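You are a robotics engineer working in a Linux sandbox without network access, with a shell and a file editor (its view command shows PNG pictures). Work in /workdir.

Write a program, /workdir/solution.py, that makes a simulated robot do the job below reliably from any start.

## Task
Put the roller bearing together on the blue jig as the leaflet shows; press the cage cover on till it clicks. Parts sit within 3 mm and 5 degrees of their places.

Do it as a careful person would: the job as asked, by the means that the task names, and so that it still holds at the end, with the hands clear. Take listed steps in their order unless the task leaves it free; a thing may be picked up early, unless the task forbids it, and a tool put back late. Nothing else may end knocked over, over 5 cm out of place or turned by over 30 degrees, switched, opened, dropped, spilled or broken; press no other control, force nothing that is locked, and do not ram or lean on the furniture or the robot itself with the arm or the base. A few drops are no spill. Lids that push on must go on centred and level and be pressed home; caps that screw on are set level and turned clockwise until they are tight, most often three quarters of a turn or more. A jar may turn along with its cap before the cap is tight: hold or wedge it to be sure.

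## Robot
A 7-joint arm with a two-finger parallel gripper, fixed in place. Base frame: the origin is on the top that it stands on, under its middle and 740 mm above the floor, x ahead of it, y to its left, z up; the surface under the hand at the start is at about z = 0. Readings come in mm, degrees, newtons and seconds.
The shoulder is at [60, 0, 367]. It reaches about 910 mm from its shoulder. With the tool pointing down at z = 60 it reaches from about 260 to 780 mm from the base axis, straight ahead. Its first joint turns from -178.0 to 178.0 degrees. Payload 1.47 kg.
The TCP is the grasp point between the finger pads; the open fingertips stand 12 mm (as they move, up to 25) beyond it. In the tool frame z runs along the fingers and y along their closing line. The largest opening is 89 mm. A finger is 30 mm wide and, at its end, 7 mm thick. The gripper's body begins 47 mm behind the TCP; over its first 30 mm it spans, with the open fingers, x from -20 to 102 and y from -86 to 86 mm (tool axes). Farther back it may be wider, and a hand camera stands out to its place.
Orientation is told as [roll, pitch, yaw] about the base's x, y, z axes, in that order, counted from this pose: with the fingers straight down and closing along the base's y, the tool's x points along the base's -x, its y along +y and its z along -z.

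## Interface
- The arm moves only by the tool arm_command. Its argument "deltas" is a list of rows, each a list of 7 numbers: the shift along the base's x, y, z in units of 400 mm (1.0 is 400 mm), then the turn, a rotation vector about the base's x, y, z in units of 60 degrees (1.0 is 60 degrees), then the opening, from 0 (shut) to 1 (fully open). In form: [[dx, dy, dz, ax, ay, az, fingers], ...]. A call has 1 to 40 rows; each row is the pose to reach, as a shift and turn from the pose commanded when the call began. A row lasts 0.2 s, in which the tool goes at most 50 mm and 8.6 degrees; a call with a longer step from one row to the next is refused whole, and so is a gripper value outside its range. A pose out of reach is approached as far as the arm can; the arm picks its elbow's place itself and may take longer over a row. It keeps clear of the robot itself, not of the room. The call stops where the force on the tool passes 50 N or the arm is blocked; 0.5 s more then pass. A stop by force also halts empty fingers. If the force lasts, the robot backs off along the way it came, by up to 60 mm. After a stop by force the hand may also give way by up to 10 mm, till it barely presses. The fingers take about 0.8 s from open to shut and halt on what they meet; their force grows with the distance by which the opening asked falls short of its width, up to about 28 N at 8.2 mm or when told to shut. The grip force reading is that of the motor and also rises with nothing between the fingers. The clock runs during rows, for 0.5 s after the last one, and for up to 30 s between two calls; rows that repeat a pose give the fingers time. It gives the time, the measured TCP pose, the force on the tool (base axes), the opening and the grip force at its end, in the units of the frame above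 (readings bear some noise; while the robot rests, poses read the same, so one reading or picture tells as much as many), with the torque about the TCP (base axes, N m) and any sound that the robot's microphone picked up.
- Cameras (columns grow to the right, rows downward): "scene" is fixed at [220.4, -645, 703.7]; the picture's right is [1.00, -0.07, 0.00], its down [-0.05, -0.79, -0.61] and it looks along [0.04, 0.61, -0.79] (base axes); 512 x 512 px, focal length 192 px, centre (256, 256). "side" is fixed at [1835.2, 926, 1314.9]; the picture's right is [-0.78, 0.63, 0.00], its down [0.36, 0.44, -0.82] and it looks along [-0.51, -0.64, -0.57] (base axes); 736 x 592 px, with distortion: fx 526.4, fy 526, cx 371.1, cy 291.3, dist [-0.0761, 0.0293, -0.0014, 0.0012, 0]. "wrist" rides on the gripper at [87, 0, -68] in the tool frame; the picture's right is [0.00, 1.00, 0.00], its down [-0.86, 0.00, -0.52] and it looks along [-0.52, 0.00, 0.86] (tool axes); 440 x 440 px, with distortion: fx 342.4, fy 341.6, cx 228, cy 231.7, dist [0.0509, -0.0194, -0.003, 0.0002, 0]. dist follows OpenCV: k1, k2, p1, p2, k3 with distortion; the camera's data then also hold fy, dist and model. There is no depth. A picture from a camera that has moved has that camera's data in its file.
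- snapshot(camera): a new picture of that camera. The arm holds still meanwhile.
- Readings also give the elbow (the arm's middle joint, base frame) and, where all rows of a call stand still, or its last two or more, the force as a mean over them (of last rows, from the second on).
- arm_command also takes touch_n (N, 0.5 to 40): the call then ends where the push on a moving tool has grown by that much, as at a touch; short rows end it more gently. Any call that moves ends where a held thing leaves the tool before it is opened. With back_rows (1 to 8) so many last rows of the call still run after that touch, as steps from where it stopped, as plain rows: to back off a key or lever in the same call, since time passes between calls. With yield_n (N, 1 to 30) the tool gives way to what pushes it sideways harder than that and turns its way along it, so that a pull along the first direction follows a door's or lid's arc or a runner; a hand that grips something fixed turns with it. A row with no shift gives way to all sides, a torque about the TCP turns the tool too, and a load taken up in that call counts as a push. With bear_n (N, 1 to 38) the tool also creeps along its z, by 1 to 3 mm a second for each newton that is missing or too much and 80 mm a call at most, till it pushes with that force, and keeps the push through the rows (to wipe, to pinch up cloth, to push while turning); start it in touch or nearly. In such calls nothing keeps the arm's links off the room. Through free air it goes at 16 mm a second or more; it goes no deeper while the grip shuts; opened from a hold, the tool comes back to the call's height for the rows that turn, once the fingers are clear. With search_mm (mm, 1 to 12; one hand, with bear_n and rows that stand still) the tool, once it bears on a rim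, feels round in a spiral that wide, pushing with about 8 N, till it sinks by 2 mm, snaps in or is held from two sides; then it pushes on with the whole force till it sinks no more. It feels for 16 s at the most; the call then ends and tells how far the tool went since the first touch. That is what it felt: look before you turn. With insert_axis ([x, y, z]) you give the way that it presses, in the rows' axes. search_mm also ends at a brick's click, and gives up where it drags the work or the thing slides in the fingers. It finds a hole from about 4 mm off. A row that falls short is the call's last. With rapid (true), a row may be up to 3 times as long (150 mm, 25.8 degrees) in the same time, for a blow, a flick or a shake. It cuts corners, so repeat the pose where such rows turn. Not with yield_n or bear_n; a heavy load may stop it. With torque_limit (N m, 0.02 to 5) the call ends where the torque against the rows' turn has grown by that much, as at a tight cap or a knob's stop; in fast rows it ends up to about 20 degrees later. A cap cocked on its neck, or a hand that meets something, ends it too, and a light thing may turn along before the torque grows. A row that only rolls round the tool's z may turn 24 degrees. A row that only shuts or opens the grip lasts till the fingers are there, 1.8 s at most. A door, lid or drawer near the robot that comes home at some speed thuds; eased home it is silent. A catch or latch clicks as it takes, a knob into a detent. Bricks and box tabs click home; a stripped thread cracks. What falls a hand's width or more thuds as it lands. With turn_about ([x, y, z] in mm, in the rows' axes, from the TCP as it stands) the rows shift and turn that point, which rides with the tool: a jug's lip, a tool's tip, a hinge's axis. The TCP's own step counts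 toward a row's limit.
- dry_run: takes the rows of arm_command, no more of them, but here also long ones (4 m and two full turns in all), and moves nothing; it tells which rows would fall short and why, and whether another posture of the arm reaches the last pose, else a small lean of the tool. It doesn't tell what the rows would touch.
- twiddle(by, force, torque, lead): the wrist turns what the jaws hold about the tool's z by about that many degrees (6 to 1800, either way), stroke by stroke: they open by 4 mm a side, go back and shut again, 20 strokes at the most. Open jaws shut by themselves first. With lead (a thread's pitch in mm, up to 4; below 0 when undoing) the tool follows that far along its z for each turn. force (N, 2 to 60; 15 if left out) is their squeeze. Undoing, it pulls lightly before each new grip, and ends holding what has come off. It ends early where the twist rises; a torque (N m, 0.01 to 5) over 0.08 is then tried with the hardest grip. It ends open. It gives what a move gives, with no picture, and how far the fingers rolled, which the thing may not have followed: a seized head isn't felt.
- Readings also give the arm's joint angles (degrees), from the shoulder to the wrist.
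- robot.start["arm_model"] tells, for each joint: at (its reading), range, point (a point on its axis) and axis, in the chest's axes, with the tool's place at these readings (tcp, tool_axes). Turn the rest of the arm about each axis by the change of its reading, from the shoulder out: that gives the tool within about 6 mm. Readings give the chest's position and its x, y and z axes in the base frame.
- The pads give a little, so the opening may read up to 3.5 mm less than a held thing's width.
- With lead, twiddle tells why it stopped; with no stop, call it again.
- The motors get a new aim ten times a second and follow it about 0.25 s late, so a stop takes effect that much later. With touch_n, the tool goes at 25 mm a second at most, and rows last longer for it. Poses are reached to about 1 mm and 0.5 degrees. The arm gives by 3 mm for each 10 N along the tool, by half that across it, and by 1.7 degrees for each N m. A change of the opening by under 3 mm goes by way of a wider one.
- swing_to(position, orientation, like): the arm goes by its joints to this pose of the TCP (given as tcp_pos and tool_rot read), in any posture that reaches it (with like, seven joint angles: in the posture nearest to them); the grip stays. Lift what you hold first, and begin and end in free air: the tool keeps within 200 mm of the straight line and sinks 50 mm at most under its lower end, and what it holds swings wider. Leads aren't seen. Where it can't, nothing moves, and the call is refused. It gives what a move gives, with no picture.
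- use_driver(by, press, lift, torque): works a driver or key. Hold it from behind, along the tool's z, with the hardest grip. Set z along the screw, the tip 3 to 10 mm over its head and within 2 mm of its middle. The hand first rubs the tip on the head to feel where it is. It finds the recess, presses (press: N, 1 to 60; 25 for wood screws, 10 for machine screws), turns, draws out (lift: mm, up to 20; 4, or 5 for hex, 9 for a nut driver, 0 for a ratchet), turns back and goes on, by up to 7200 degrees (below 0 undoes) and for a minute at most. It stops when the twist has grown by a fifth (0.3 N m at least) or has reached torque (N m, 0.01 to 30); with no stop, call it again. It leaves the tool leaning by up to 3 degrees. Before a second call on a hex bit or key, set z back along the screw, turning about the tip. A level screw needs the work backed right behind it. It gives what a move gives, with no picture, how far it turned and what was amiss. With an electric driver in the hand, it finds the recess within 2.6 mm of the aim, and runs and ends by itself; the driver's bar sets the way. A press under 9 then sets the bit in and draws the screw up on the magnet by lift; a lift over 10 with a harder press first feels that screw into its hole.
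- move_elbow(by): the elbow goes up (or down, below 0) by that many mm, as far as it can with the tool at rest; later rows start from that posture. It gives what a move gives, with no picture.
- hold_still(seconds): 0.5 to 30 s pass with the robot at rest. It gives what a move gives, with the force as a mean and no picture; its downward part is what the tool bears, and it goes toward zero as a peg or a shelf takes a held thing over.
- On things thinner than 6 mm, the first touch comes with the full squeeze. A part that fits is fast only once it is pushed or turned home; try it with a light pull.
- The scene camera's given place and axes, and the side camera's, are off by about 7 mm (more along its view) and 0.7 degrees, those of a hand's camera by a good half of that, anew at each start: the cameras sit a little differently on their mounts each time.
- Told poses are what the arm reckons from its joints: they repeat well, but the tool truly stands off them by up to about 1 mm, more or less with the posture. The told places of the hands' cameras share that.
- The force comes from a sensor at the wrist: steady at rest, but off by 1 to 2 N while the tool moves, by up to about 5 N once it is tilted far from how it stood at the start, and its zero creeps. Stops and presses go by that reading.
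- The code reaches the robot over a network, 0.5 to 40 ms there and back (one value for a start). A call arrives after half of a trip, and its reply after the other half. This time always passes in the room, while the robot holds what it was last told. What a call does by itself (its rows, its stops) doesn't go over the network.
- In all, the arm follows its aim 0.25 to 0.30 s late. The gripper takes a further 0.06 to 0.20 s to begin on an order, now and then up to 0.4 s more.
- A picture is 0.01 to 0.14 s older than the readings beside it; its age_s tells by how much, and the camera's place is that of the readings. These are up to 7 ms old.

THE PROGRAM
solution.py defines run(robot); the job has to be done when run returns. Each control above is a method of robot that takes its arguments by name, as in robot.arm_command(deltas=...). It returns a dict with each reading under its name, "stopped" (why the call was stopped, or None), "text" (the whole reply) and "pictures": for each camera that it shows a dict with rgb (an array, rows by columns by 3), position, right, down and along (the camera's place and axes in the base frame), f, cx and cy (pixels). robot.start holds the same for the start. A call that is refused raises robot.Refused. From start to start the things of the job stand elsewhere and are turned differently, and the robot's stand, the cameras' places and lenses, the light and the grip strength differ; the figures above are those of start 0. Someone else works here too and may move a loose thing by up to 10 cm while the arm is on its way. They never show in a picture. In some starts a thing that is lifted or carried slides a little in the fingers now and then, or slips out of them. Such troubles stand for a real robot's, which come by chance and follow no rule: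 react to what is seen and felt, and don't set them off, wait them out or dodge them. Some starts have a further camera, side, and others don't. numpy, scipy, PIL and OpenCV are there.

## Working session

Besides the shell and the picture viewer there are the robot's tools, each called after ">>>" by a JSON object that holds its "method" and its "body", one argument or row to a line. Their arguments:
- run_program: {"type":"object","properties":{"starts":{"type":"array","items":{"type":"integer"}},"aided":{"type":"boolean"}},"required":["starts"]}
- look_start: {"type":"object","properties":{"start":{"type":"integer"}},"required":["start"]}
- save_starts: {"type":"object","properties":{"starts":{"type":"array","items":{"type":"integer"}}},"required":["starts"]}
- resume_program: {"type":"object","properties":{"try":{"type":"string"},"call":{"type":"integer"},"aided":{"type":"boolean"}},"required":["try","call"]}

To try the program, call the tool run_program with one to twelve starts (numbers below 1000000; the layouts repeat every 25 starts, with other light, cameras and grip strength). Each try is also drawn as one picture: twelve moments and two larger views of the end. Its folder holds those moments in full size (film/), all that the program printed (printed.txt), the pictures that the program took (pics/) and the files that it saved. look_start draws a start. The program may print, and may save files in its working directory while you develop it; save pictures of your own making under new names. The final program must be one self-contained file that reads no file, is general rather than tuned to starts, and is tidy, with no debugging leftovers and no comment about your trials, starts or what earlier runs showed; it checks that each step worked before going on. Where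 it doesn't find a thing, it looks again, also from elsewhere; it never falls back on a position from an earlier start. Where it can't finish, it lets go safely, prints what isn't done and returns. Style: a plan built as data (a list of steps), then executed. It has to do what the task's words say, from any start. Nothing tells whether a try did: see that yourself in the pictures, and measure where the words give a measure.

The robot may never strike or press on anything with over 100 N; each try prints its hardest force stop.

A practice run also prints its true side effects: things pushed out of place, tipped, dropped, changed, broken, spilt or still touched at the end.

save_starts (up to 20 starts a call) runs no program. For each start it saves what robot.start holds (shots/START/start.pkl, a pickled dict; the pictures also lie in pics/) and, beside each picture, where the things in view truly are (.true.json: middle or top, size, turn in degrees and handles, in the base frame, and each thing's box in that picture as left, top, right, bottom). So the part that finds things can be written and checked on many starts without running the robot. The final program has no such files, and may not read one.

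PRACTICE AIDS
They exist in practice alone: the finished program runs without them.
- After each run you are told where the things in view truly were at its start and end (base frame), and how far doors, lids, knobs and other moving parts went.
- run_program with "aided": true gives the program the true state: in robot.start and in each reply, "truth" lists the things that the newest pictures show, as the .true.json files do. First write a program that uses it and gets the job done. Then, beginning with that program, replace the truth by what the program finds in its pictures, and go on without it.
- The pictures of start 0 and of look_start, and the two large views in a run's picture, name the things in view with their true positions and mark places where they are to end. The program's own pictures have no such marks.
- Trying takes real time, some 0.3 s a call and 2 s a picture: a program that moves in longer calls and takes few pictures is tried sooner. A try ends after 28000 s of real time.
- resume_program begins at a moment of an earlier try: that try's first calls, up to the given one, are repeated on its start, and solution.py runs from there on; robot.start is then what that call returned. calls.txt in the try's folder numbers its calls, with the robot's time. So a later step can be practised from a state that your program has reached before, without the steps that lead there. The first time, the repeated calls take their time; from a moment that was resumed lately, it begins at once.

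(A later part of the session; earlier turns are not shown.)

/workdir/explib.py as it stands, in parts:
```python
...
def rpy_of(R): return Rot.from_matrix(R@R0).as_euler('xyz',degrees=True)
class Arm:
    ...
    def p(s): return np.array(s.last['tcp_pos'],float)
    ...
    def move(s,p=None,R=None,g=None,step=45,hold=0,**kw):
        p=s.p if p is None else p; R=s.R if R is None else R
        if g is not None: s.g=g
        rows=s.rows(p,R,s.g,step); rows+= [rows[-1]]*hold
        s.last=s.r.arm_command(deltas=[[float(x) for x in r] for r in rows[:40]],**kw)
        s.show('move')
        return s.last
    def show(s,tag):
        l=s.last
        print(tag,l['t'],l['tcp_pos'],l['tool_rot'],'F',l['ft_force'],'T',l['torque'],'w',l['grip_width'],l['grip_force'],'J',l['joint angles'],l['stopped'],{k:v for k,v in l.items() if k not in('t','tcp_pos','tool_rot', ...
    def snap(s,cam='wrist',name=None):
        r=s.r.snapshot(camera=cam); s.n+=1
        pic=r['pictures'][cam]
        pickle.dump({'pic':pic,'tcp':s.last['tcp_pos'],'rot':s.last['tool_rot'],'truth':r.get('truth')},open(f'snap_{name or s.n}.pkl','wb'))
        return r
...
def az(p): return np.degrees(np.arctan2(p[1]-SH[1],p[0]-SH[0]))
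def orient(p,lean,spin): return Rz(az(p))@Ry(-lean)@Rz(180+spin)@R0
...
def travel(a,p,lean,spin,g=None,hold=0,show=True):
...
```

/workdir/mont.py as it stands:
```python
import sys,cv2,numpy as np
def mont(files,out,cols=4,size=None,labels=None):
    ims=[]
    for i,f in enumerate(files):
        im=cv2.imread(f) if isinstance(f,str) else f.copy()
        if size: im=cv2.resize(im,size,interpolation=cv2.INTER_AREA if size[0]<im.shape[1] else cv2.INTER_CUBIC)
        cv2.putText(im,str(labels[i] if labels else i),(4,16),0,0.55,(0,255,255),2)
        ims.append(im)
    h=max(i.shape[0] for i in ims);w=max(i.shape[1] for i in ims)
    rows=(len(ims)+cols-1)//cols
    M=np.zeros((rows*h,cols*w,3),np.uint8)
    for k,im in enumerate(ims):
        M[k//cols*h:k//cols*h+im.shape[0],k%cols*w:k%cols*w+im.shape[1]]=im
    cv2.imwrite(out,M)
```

```bash
cd /workdir; sed -e "s/T \[[^]]*\] w 88.[0-9] 0.[0-9]//; s/{\"joints allow a turn about the tool's z of\"://; s/would fall short: //; s/the arm would meet the robot's body/body/; s/no clear posture reaches the last pose from here/none/" runs/006_start10/printed.txt | cut -c1-170 | head -63; python3 -c "
from mont import *
import pickle
names=[f'n{k}' for k in range(2,8)]+[f'f{k}' for k in range(0,6)]
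mont([pickle.load(open(f'runs/006_start10/snap_{n}.pkl','rb'))['pic']['rgb'][:,:,::-1].copy() for n in names],'v/a.png',4,labels=names)"
```

```text
move 1.0 [398.8, 137.4, 419.8] [0.1, -0.3, 0.1] F [-0.1, 0.2, 0.0]  J [75.0, -31.8, -40.6, 122.9, -20.3, 82.5, -138.5] None  [340.0, -90.0]} []
elbow 2.1 [398.9, 138.0, 419.9] [0.0, -0.1, 0.1] F [-0.1, 0.3, -0.1]  J [54.3, -25.1, -25.8, 123.3, -10.9, 79.7, -147.5] None {'out of reach, approached as far as the arm
swing 5.7 [430.5, 150.9, 420.1] [-0.2, 4.9, -157.8] F [-0.1, 0.2, -0.4]  J [23.0, -19.4, -0.8, 122.4, -0.1, 72.1, 0.1] None {} []
trav 11.2 [-25.9, -318.8, 339.4] [-0.2, 4.9, 75.3] F [0.0, -0.1, -0.2]  J [-50.6, -47.1, -43.8, 143.4, -33.7, 72.3, 29.6] None  [0.0, -240.0]} []
trav 12.7 [146.4, -318.9, 340.5] [0.6, 5.0, 105.0] F [-0.2, -0.1, 0.3]  J [-30.9, -40.9, -36.0, 144.1, -26.6, 68.1, 23.8] None  [230.0, -240.0]} []
trav 14.3 [293.2, -233.7, 340.4] [0.0, 5.2, 135.0] F [0.1, -0.8, -0.1]  J [-13.5, -36.8, -26.9, 145.0, -18.3, 64.5, 16.0] None  [240.0, -240.0]} []
trav 16.0 [378.4, -84.5, 339.6] [-0.1, 4.8, 165.1] F [0.1, 0.3, -0.1]  J [4.8, -33.9, -17.0, 145.2, -10.9, 63.1, 9.7] None  [240.0, -240.0]} []
trav 17.7 [379.0, 84.9, 339.5] [0.0, 4.9, -165.0] F [-0.2, 0.2, 0.0]  J [20.9, -32.5, -5.2, 145.5, -3.4, 62.0, 2.9] None  [200.0, -240.0]} []
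trav 19.3 [292.4, 232.9, 341.0] [0.3, 5.2, -135.0] F [0.0, 0.3, -0.1]  J [38.8, -33.0, 5.7, 145.7, 3.3, 62.0, -2.7] None  [200.0, -240.0]} []
trav 20.9 [145.6, 318.7, 339.5] [-0.3, 5.2, -105.0] F [0.3, 0.2, -0.4]  J [55.5, -34.1, 16.7, 145.6, 11.3, 62.6, -10.0] None  [170.0, -230.0]} []
trav 22.6 [-25.3, 318.8, 340.5] [-0.1, 4.8, -75.2] F [-0.2, 0.1, 0.0]  J [73.6, -36.3, 26.6, 144.6, 18.0, 64.9, -15.8] None  [220.0, -210.0]} []
trav 24.5 [-95.5, 580.3, 349.7] [-0.1, 31.0, -75.1] F [0.1, 0.4, -0.2]  J [65.1, 7.8, 40.6, 118.5, -10.9, 24.9, 7.7] None  [170.0, -210.0]} []
trav 26.7 [216.0, 579.1, 350.0] [-0.2, 31.1, -104.9] F [-0.1, 0.8, -0.4]  J [47.4, 6.5, 27.9, 118.9, -5.8, 24.3, 3.7] None  [170.0, -210.0]} []
trav 28.9 [483.9, 424.1, 349.7] [0.1, 30.8, -134.9] F [-0.6, 0.7, -0.4]  J [31.2, 6.0, 14.1, 118.7, -3.3, 24.7, 2.3] None  [170.0, -180.0]} []
trav 31.1 [639.6, 155.6, 350.4] [0.0, 31.0, -164.9] F [-0.2, 0.8, -0.7]  J [14.8, 5.8, 0.3, 118.8, 0.1, 24.4, -0.1] None  [180.0, -180.0]} []
trav 33.2 [639.8, -155.9, 349.5] [0.1, 31.1, 164.8] F [-0.6, 0.8, -0.4]  J [-1.5, 6.0, -13.7, 118.8, 2.7, 24.3, -1.7] None  [180.0, -170.0]} []
trav 35.4 [484.0, -423.9, 350.3] [-0.1, 31.0, 135.2] F [-0.4, 0.8, -0.3]  J [-18.1, 6.4, -27.3, 118.8, 7.0, 24.6, -5.2] None  [210.0, -170.0]} []
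trav 37.6 [216.0, -579.4, 349.9] [-0.1, 31.1, 104.6] F [0.0, 0.3, 0.1]  J [-30.1, 8.3, -45.7, 118.6, 12.5, 24.9, -8.3] None  [210.0, -170.0]} []
trav 39.7 [-95.3, -579.7, 350.3] [0.0, 31.0, 75.1] F [0.1, 0.5, 0.2]  J [-49.8, 10.5, -56.6, 118.2, 18.8, 25.9, -13.4] None  [220.0, -170.0]} []
trav 46.1 [459.0, -0.1, 339.2] [-0.1, 0.0, -180.0] F [0.4, 0.1, -0.4]  J [10.0, -14.1, -9.3, 129.4, -2.3, 64.5, 1.9] None  [180.0, -180.0]} []
trav 51.6 [460.1, -0.5, 340.2] [0.1, 0.1, -20.0] F [0.0, 0.4, -0.5]  J [26.8, -15.2, -24.8, 129.0, -6.8, 65.0, -154.3] None  [340.0, -20.0]} []
trav 61.8 [459.8, 0.1, 340.0] [0.3, 0.0, 20.0] F [-0.2, 0.1, 0.0]  J [-6.9, -13.8, 6.2, 129.1, 1.9, 64.7, 158.4] None  [20.0, -340.0]} []
trav 67.4 [460.1, -0.9, 339.9] [-0.1, 0.1, 179.8] F [-0.3, 0.0, -0.3]  J [8.9, -13.9, -8.4, 129.3, -2.2, 64.4, 2.0] None  [180.0, -180.0]} []
trav 68.7 [360.0, 1.0, 200.5] [0.0, -0.3, -179.8] F [-0.2, 0.0, -0.3]  J [7.5, -20.9, -7.9, 160.6, -4.3, 40.5, 3.2] None  [220.0, -220.0]} []
0 110 0 row 2 (row 2: body; short by 33.0 mm and 0.0 degrees; none; it does with the tool turned by [-21.0, 21.0, 0.0] degrees about the base axes)
0 110 -15 row 2 (row 2: body; short by 10.0 mm and 0.0 degrees; none; it does with the tool turned by [-10.0, 11.0, 3.0] degrees about the base axes)
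0 110 -30 every row is in reach
0 110 -45 every row is in reach
0 140 0 every row is in reach
0 140 -15 every row is in reach
0 140 -30 every row is in reach
0 140 -45 every row is in reach
0 170 0 every row is in reach
0 170 -15 every row is in reach
0 170 -30 every row is in reach
0 170 -45 every row is in reach
0 200 0 every row is in reach
0 200 -15 every row is in reach
0 200 -30 every row is in reach
0 200 -45 every row is in reach
0 230 0 every row is in reach
0 230 -15 every row is in reach
0 230 -30 every row is in reach
0 230 -45 every row is in reach
41 110 0 row 2 (row 2: body; short by 87.0 mm and 0.0 degrees; none)
41 110 -15 row 2 (row 2: body; short by 62.0 mm and 0.0 degrees; none)
41 110 -30 row 2 (row 2: body; short by 48.0 mm and 0.0 degrees; none)
41 110 -45 row 2 (row 2: body; short by 39.0 mm and 0.0 degrees; none; it does with the tool turned by [-20.0, 23.0, 0.0] degrees about the base axes)
41 140 0 row 2 (row 2: body; short by 52.0 mm and 0.0 degrees; none)
41 140 -15 row 2 (row 2: body; short by 30.0 mm and 0.0 degrees; none; it does with the tool turned by [2.0, 29.0, -5.0] degrees about the base axes)
41 140 -30 row 2 (row 2: body; short by 16.0 mm and 0.0 degrees; none; it does with the tool turned by [10.0, 9.0, -7.0] degrees about the base axes)
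41 140 -45 row 2 (row 2: body; short by 5.0 mm and 0.0 degrees; none; it does with the tool turned by [8.0, 7.0, -11.0] degrees about the base axes)
41 170 0 row 2 (row 2: body; short by 17.0 mm and 0.0 degrees; none; it does with the tool turned by [11.0, 10.0, 0.0] degrees about the base axes)
41 170 -15 every row is in reach
41 170 -30 every row is in reach
41 170 -45 every row is in reach
41 200 0 every row is in reach
41 200 -15 every row is in reach
41 200 -30 every row is in reach
41 200 -45 every row is in reach
41 230 0 every row is in reach
41 230 -15 every row is in reach
41 230 -30 every row is in reach
```

View /workdir/v/a.png

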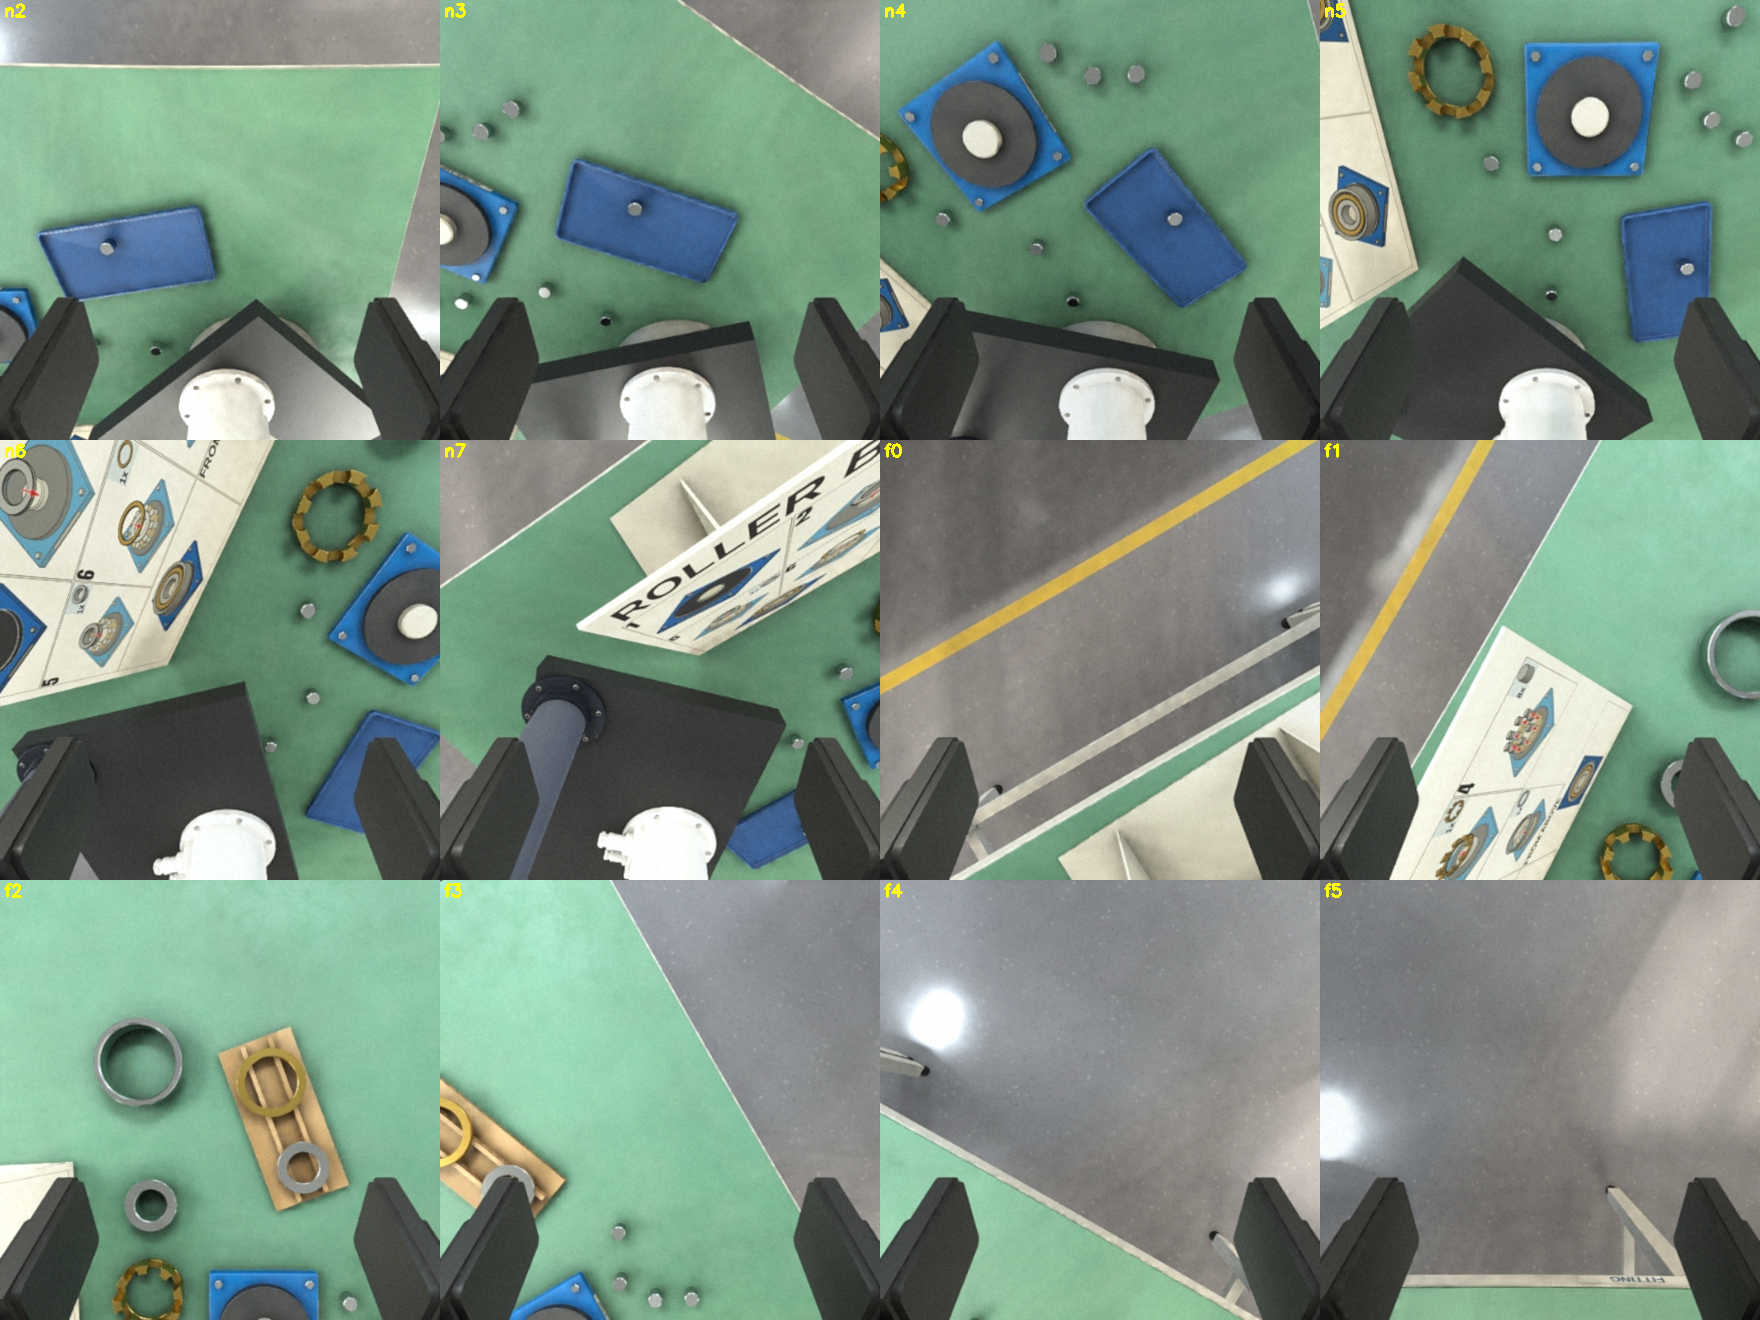

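```bash
cd /workdir; cat > vis0.py <<'E'
import numpy as np, cv2, pickle
from scipy.ndimage import map_coordinates, gaussian_filter
from scipy.optimize import least_squares
from scipy.spatial.transform import Rotation as Rot
class View:
    def __init__(s,pic,corr=np.zeros(6)):
        s.pic=pic; s.rgb=pic['rgb']; s.C0=np.array([pic['right'],pic['down'],pic['along']]).T; 
        u,_,v=np.linalg.svd(s.C0); s.C0=u@v
        s.p0=np.array(pic['position'],float); s.set(corr)
    def set(s,c):
        s.p=s.p0+s.C0@c[:3]; s.C=s.C0@Rot.from_rotvec(np.radians(c[3:6])).as_matrix()
    def proj(s,P):
        q=(np.asarray(P,float)-s.p)@s.C; x=q[...,0]/q[...,2]; y=q[...,1]/q[...,2]
        k1,k2,p1,p2,k3=s.pic['dist']; r2=x*x+y*y; g=1+r2*(k1+r2*(k2+r2*k3))
        return np.stack([s.pic['f']*(x*g+2*p1*x*y+p2*(r2+2*x*x))+s.pic['cx'],s.pic['fy']*(y*g+p1*(r2+2*y*y)+2*p2*x*y)+s.pic['cy']],-1)
    def ortho(s,c,z,half,res):
        t=np.arange(-half,half+1e-6,res); X,Y=np.meshgrid(c[0]+t,c[1]-t)
        uv=s.proj(np.stack([X,Y,np.full_like(X,z)],-1)).astype(np.float32)
        return cv2.remap(s.rgb,uv[...,0],uv[...,1],cv2.INTER_CUBIC)
    def ray(s,uv,z):
        K=np.array([[s.pic['f'],0,s.pic['cx']],[0,s.pic['fy'],s.pic['cy']],[0,0,1]])
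        n=cv2.undistortPoints(np.array(uv,float).reshape(-1,1,2),K,np.array(s.pic['dist'])).reshape(-1,2)
        d=np.c_[n,np.ones(len(n))]@s.C.T
        return s.p+d*((z-s.p[2])/d[:,2])[:,None]
def load(run,n): return View(pickle.load(open(f'runs/{run}/snap_{n}.pkl','rb'))['pic'])
E
python3 -c "
from vis0 import *
from mont import *
ims=[]
for n,box in [('jig_35',(150,170,340,270)),('jig_35',(110,60,300,160)),('in_30',(150,165,340,280)),('cage_top',(220,100,360,200)),('out_35',(120,130,250,250)),('flat_40',(100,100,290,230))]:
    v=load('004_start1',n); x0,y0,x1,y1=box
    ims.append(cv2.resize(v.rgb[y0:y1,x0:x1,::-1],None,fx=4,fy=4,interpolation=cv2.INTER_CUBIC))
mont(ims,'v/a.png',2)
im=cv2.imread('shots/10/pics/000_scene.png')[60:220,270:420]
im2=cv2.imread('shots/8/pics/000_scene.png')[80:220,190:300]
im3=cv2.imread('shots/6/pics/000_scene.png')[50:190,250:360]
mont([cv2.resize(i,None,fx=4,fy=4,interpolation=cv2.INTER_CUBIC) for i in (im,im2,im3)],'v/b.png',3)
"
```

```text
(no output)
```

View /workdir/v/a.png

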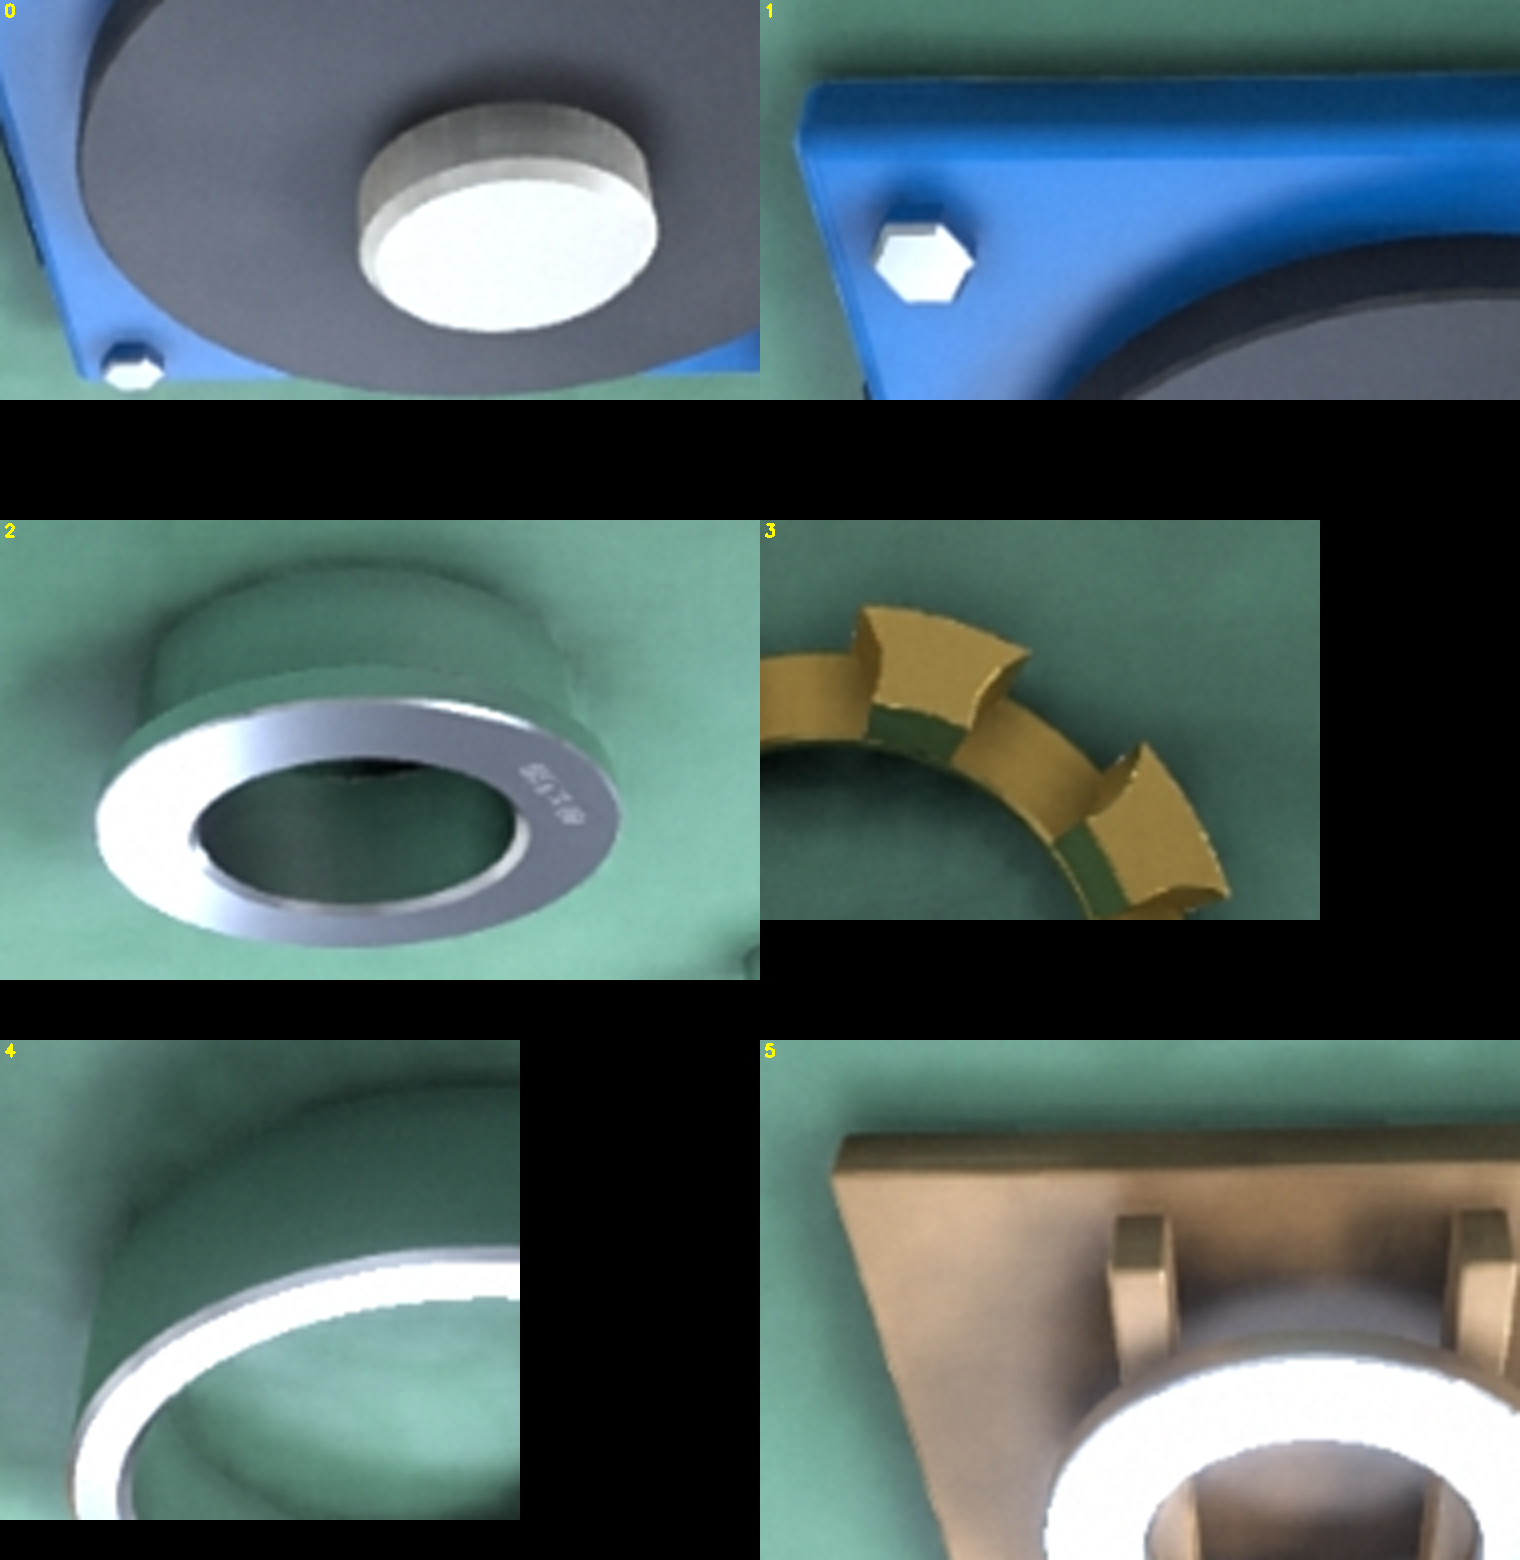

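View /workdir/v/b.png

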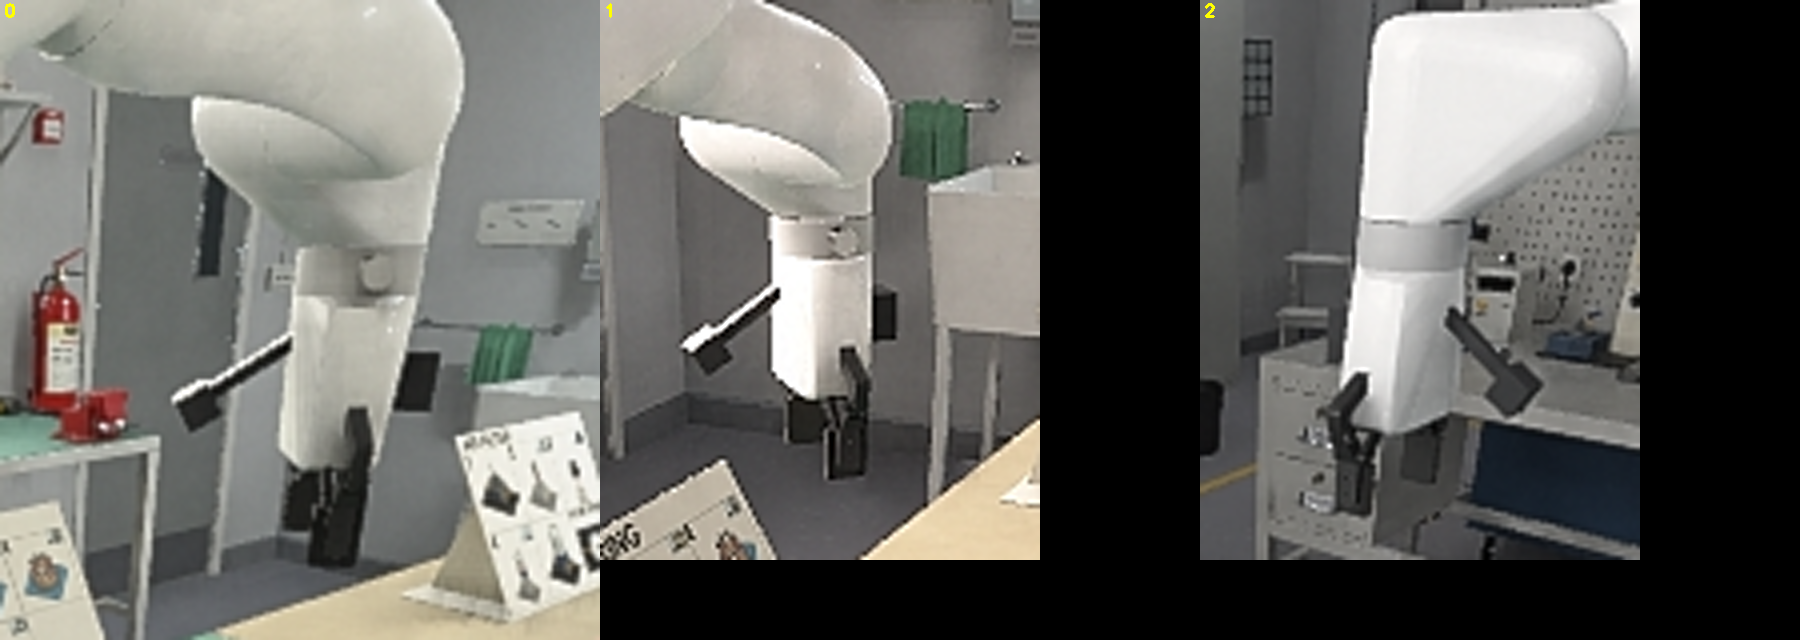

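```bash
cd /workdir; python3 -c "
from vis0 import *
v=load('004_start1','jig_top')
print(v.ray([[394/1.5/0.9758,305/1.5/0.9758]],32))
"
cat >> explib.py <<'E'
def home(a,p,lean=0,spin=0):
    p=np.array(p,float)
    a.last=a.r.swing_to(position=list(map(float,p)),orientation=list(map(float,rpy_of(orient(p,lean,spin)))),like=[float(az(p)),0,0,120,0,60,float(-spin)]); a.show('swing')
def touch(a,z,n=3,step=2,g=None,**kw):
    if g is not None: a.g=g
    d=z-a.p[2]; k=int(np.ceil(abs(d)/step))
    a.last=a.r.arm_command(deltas=[[0,0,float(d*i/k/400),0,0,0,a.g] for i in range(1,k+1)],touch_n=n,**kw); a.show('touch')
def grip(a,w,hold=1):
    a.g=w/88.8; a.last=a.r.arm_command(deltas=[[0,0,0,0,0,0,a.g]]*hold); a.show('grip')
E
cat explib.py > solution.py; cat >> solution.py <<'E'
def run(robot):
    a=Arm(robot)
    a.move([a.p[0],a.p[1],420])
    J=np.array([458,-232.,0])
    home(a,J+[0,0,350])
    for k,(z,spin) in enumerate([(200,0),(200,120),(200,-120),(100,-150),(100,-90),(100,0),(100,90),(100,150)]):
        R=orient(J,0,spin)
        p=J+[0,0,z]+R[:,0]*((z-20+68)*0.55-87)
        travel(a,p,0,spin+az(J)-az(p),hold=1); a.snap(name=f'c{k}')
    travel(a,J+[0,0,120],0,0)
    P=np.array([330,-230,0.])
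    P=np.array([560,-400,0.])
    travel(a,P+[0,0,120],0,0)
    travel(a,P+[0,0,40],0,0)
    for w in (88.8,86,75,65,50,30,18,10,0):
        grip(a,w); a.snap(name=f'w{w}')
        touch(a,5)
        a.last=robot.hold_still(seconds=0.5); a.show('still')
        a.move([P[0],P[1],40])
    a.move([P[0],P[1],120])
    travel(a,J+[0,0,120],0,0)
    for off in (0,42):
        a.move(J+[off,0,75]); touch(a,30); a.last=robot.hold_still(seconds=0.5); a.show('still');a.move(J+[off,0,75])
E
```

```text
[[ 446.89479975 -235.93587016   32.        ]]
```

```bash
cd /workdir; python3 -c "
from vis0 import *
from mont import *
ims=[load('004_start1',n).ortho((450,-300),0,300,1.5)[:,:,::-1].copy() for n in ('in_59','in_top','in_30','cage_35')]
mont(ims,'v/a.png',4)
"
```

```text
(no output)
```

View /workdir/v/a.png

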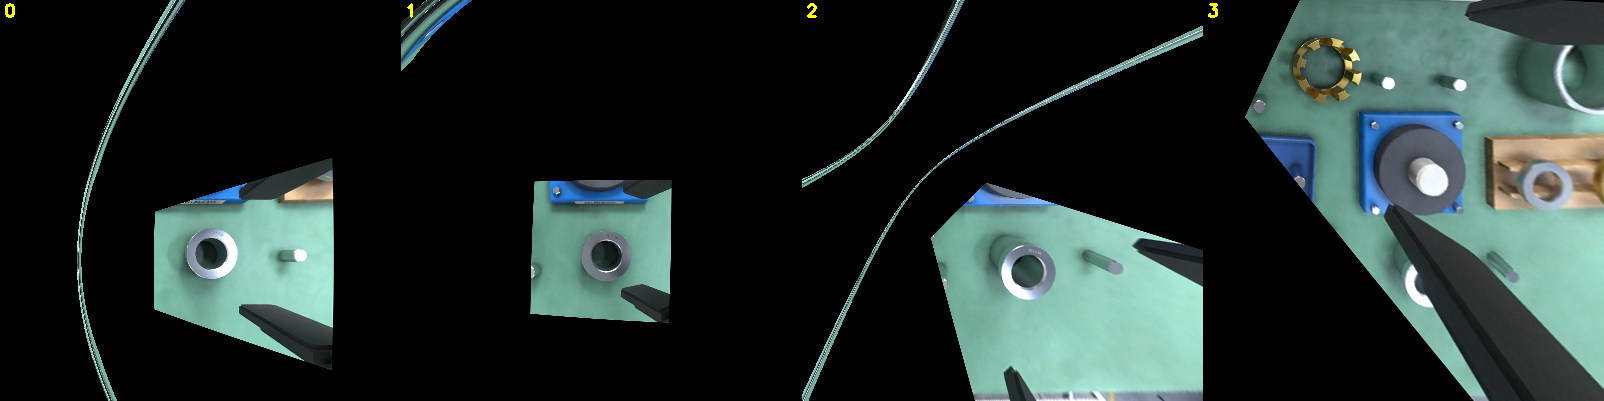

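```bash
cd /workdir; sed -i 's/J=np.array(\[458,-232.,0\])/J=np.array([447,-236.,0])/; s/P=np.array(\[560,-400,0.\])/P=np.array([500,-490,0.])/' solution.py; cat > pr.sh <<'E'
#!/bin/bash
sed -e "s/J \[[^]]*\]//; s/, \"joints allow a turn about the tool's z of\": \[[^]]*\]//; s/\"joints allow a turn about the tool's z of\": \[[^]]*\]//; s/ None / /; s/ \[\]$//; s/{}//" runs/$1/printed.txt | cut -c1-${2:-220}
E
chmod +x pr.sh; sed -i 's/^def run(robot):/def run(robot):\n    body(robot); print("\\n"*3000)\ndef body(robot):/' solution.py
```

```text
(no output)
```

>>> {"method": "run_program", "body": {
  "starts": [1]
}}

```text
start 1: the program ran to its end; ended at 110 s after 78 calls; force stops 0; side effects: none; picture: runs/007_start1/film.png
truly, at the start (base frame, mm): flat steel ring middle [614.0, -258.0, 21.0], turned 1.0 degrees; pronged cage middle [325.0, -104.0, 11.0], turned -83.0 degrees; ribbed inner ring middle [458.0, -386.0, 11.0], turned 164.0 degrees; large outer ring middle [672.0, -107.0, 14.0], turned -66.0 degrees; bearing roller middle [410.0, -123.0, 9.0], turned -40.0 degrees; bearing roller middle [509.0, -126.0, 9.0], turned -179.0 degrees; cage cover middle [729.0, -256.0, 20.0], turned 1.0 degrees; leaflet middle [453.0, 92.0, 133.0], turned -2.0 degrees; ring rest middle [679.0, -257.0, 9.0], turned 1.0 degrees; shallow tray middle [201.0, -259.0, 6.0], turned -3.0 degrees
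truly, at the end (base frame, mm): flat steel ring middle [614.0, -258.0, 21.0], turned 1.0 degrees; pronged cage middle [325.0, -104.0, 11.0], turned -83.0 degrees; ribbed inner ring middle [458.0, -386.0, 11.0], turned 164.0 degrees; large outer ring middle [672.0, -107.0, 14.0], turned -66.0 degrees; bearing roller middle [410.0, -123.0, 9.0], turned -40.0 degrees; bearing roller middle [509.0, -126.0, 9.0], turned -179.0 degrees; bearing roller middle [285.0, -256.0, 13.0], turned 45.0 degrees; cage cover middle [729.0, -256.0, 20.0], turned 1.0 degrees; ring rest middle [679.0, -257.0, 9.0], turned 1.0 degrees; shallow tray middle [201.0, -259.0, 6.0], turned -3.0 degrees; leaflet middle [453.0, 92.0, 133.0], turned -2.0 degrees
```

```bash
cd /workdir; ./pr.sh 007_start1 | grep -v '^$' | grep -E "touch|still|grip"; python3 -c "
from mont import *
import pickle
names=[f'c{k}' for k in range(8)]+['w75','w30','w18','w0']
mont([pickle.load(open(f'runs/007_start1/snap_{n}.pkl','rb'))['pic']['rgb'][:,:,::-1].copy() for n in names],'v/a.png',4,labels=names)"
```

```text
grip 40.5 [499.2, -489.9, 39.4] [0.5, 0.1, 132.2] F [0.2, -0.3, -0.1] T [0.03, 0.04, -0.01] w 88.8 0.1  {'mean force': [0.04, -0.03, 0.03]}
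touch 44.1 [499.2, -489.5, 13.6] [0.4, 0.1, 132.2] F [-0.2, 0.1, 0.7] T [-0.01, 0.0, 0.01] w 88.8 0.1  stopped in row 16: the force on the tool changed by as much as was asked; the commanded pose now lies on the row's li
still 45.2 [499.4, -489.4, 13.6] [0.4, 0.1, 132.2] F [-0.2, -0.1, 0.8] T [0.02, -0.01, 0.0] w 88.8 0.0  {'mean force': [-0.24, -0.07, 0.51]}
grip 48.8 [499.7, -490.1, 40.0] [0.5, 0.1, 132.2] F [0.1, -0.2, 0.1] T [0.02, 0.01, -0.01] w 86.0 0.0  {'mean force': [-0.11, -0.11, 0.08]}
touch 52.4 [500.1, -490.5, 14.7] [0.4, 0.1, 132.2] F [-0.4, -0.1, 0.9] T [0.0, -0.02, 0.01] w 86.0 0.2  stopped in row 16: the force on the tool changed by as much as was asked; the commanded pose now lies on the row's l
still 53.5 [500.3, -490.3, 14.7] [0.4, 0.1, 132.2] F [-0.2, -0.6, 0.6] T [0.05, -0.02, 0.0] w 86.0 0.2  {'mean force': [-0.23, -0.43, 0.73]}
grip 56.8 [499.2, -490.0, 39.5] [0.5, 0.1, 132.2] F [0.3, -0.2, 0.1] T [0.04, 0.03, -0.01] w 74.8 0.0  {'mean force': [0.0, -0.04, -0.03]}
touch 59.9 [499.3, -490.0, 18.6] [0.4, 0.1, 132.2] F [-0.2, 0.0, 0.6] T [0.03, -0.05, 0.0] w 74.8 0.0  stopped in row 13: the force on the tool changed by as much as was asked; the commanded pose now lies on the row's li
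still 60.9 [499.3, -490.1, 18.6] [0.5, 0.1, 132.2] F [0.0, 0.2, 0.3] T [-0.01, -0.01, 0.0] w 74.8 0.1  {'mean force': [-0.03, 0.09, 0.43]}
grip 63.0 [500.5, -490.1, 40.2] [0.5, 0.2, 132.2] F [0.2, 0.1, 0.0] T [-0.03, 0.02, -0.01] w 64.8 0.0  {'mean force': [0.04, -0.07, -0.01]}
touch 65.9 [500.0, -490.7, 21.4] [0.4, 0.1, 132.2] F [-0.3, 0.2, 0.8] T [-0.01, -0.01, 0.01] w 64.8 0.4  stopped in row 12: the force on the tool changed by as much as was asked; the commanded pose now lies on the row's 
still 66.9 [500.1, -490.7, 21.4] [0.5, 0.2, 132.2] F [-0.2, 0.0, 0.6] T [0.01, 0.0, 0.0] w 64.8 0.0  {'mean force': [-0.32, 0.15, 0.5]}
grip 69.0 [499.7, -489.2, 39.4] [0.5, 0.2, 132.2] F [0.2, -0.2, -0.1] T [0.01, 0.03, 0.0] w 50.0 0.0  {'mean force': [0.08, -0.03, -0.04]}
touch 71.6 [499.7, -489.6, 24.2] [0.5, 0.2, 132.2] F [0.1, 0.1, 0.4] T [-0.04, -0.02, -0.02] w 50.0 0.0  stopped in row 10: the force on the tool changed by as much as was asked; the commanded pose now lies on the row's 
still 72.6 [499.7, -489.6, 24.3] [0.5, 0.2, 132.2] F [0.0, 0.1, 0.3] T [-0.03, -0.01, -0.01] w 50.0 0.0  {'mean force': [0.05, -0.12, 0.44]}
grip 74.7 [500.2, -489.1, 39.8] [0.5, 0.1, 132.2] F [-0.3, 0.0, 0.3] T [-0.02, -0.05, -0.01] w 30.0 0.0  {'mean force': [-0.15, -0.06, 0.05]}
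touch 77.0 [500.4, -490.0, 26.1] [0.5, 0.1, 132.2] F [0.1, -0.4, 0.2] T [0.03, -0.01, -0.01] w 30.0 0.1  stopped in row 9: the force on the tool changed by as much as was asked; the commanded pose now lies on the row's l
still 78.0 [500.4, -489.9, 26.1] [0.5, 0.1, 132.2] F [-0.2, 0.1, -0.1] T [-0.03, -0.03, -0.01] w 30.0 0.1  {'mean force': [0.03, -0.12, 0.14]}
grip 79.8 [500.2, -489.7, 39.8] [0.5, 0.2, 132.2] F [0.0, 0.3, 0.2] T [-0.04, -0.01, -0.01] w 18.0 0.1  {'mean force': [-0.17, 0.1, 0.2]}
touch 82.2 [500.1, -490.1, 26.4] [0.5, 0.1, 132.2] F [-0.1, 0.1, 0.7] T [0.03, 0.02, 0.01] w 18.0 0.0  stopped in row 9: the force on the tool changed by as much as was asked; the commanded pose now lies on the row's lin
still 83.2 [500.1, -490.2, 26.4] [0.5, 0.1, 132.2] F [-0.1, 0.1, 0.3] T [0.01, 0.0, 0.0] w 18.0 0.0  {'mean force': [-0.21, 0.17, 0.5]}
grip 85.2 [499.5, -489.3, 39.6] [0.5, 0.1, 132.2] F [-0.1, 0.0, -0.1] T [0.0, -0.01, 0.0] w 10.0 0.0  {'mean force': [-0.01, -0.01, 0.05]}
touch 87.6 [500.1, -489.8, 26.1] [0.5, 0.1, 132.2] F [-0.2, 0.0, 0.6] T [0.01, -0.01, 0.0] w 10.0 0.2  stopped in row 9: the force on the tool changed by as much as was asked; the commanded pose now lies on the row's lin
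still 88.7 [500.1, -489.8, 26.1] [0.5, 0.1, 132.2] F [-0.1, 0.2, 0.6] T [-0.01, 0.01, 0.0] w 10.0 0.1  {'mean force': [-0.2, 0.12, 0.63]}
grip 90.5 [500.4, -489.6, 40.2] [0.5, 0.1, 132.2] F [0.0, -0.1, 0.1] T [0.0, 0.01, 0.01] w 0.0 22.3  {'mean force': [-0.11, -0.03, 0.17]}
touch 92.9 [500.0, -489.7, 25.4] [0.5, 0.1, 132.2] F [0.0, -0.3, 0.6] T [0.02, -0.02, 0.0] w 0.0 22.4  stopped in row 9: the force on the tool changed by as much as was asked; the commanded pose now lies on the row's lin
still 94.0 [499.9, -489.6, 25.4] [0.5, 0.1, 132.2] F [-0.3, -0.3, 0.2] T [0.04, -0.04, 0.0] w 0.0 22.5  {'mean force': [-0.19, -0.15, 0.43]}
touch 101.5 [447.1, -236.3, 58.1] [-0.2, 0.0, 148.5] F [0.0, 0.1, 0.5] T [0.0, 0.0, -0.01] w 0.0 23.1  stopped in row 10: the force on the tool changed by as much as was asked; the commanded pose now lies on the row's li
still 102.5 [447.5, -235.7, 58.2] [-0.2, 0.0, 148.5] F [-0.1, 0.1, 0.3] T [-0.01, -0.03, 0.0] w 0.0 23.1  {'mean force': [-0.11, -0.14, 0.41]}
touch 107.8 [489.4, -235.7, 47.2] [-0.2, 0.0, 148.5] F [0.3, -0.3, 0.5] T [-0.01, 0.01, 0.0] w 0.0 22.4  stopped in row 16: the force on the tool changed by as much as was asked; the commanded pose now lies on the row's 
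still 108.8 [489.4, -235.7, 47.2] [-0.2, 0.0, 148.5] F [0.2, -0.4, 0.4] T [0.03, 0.0, 0.01] w 0.0 22.6  {'mean force': [0.18, -0.25, 0.43]}
```

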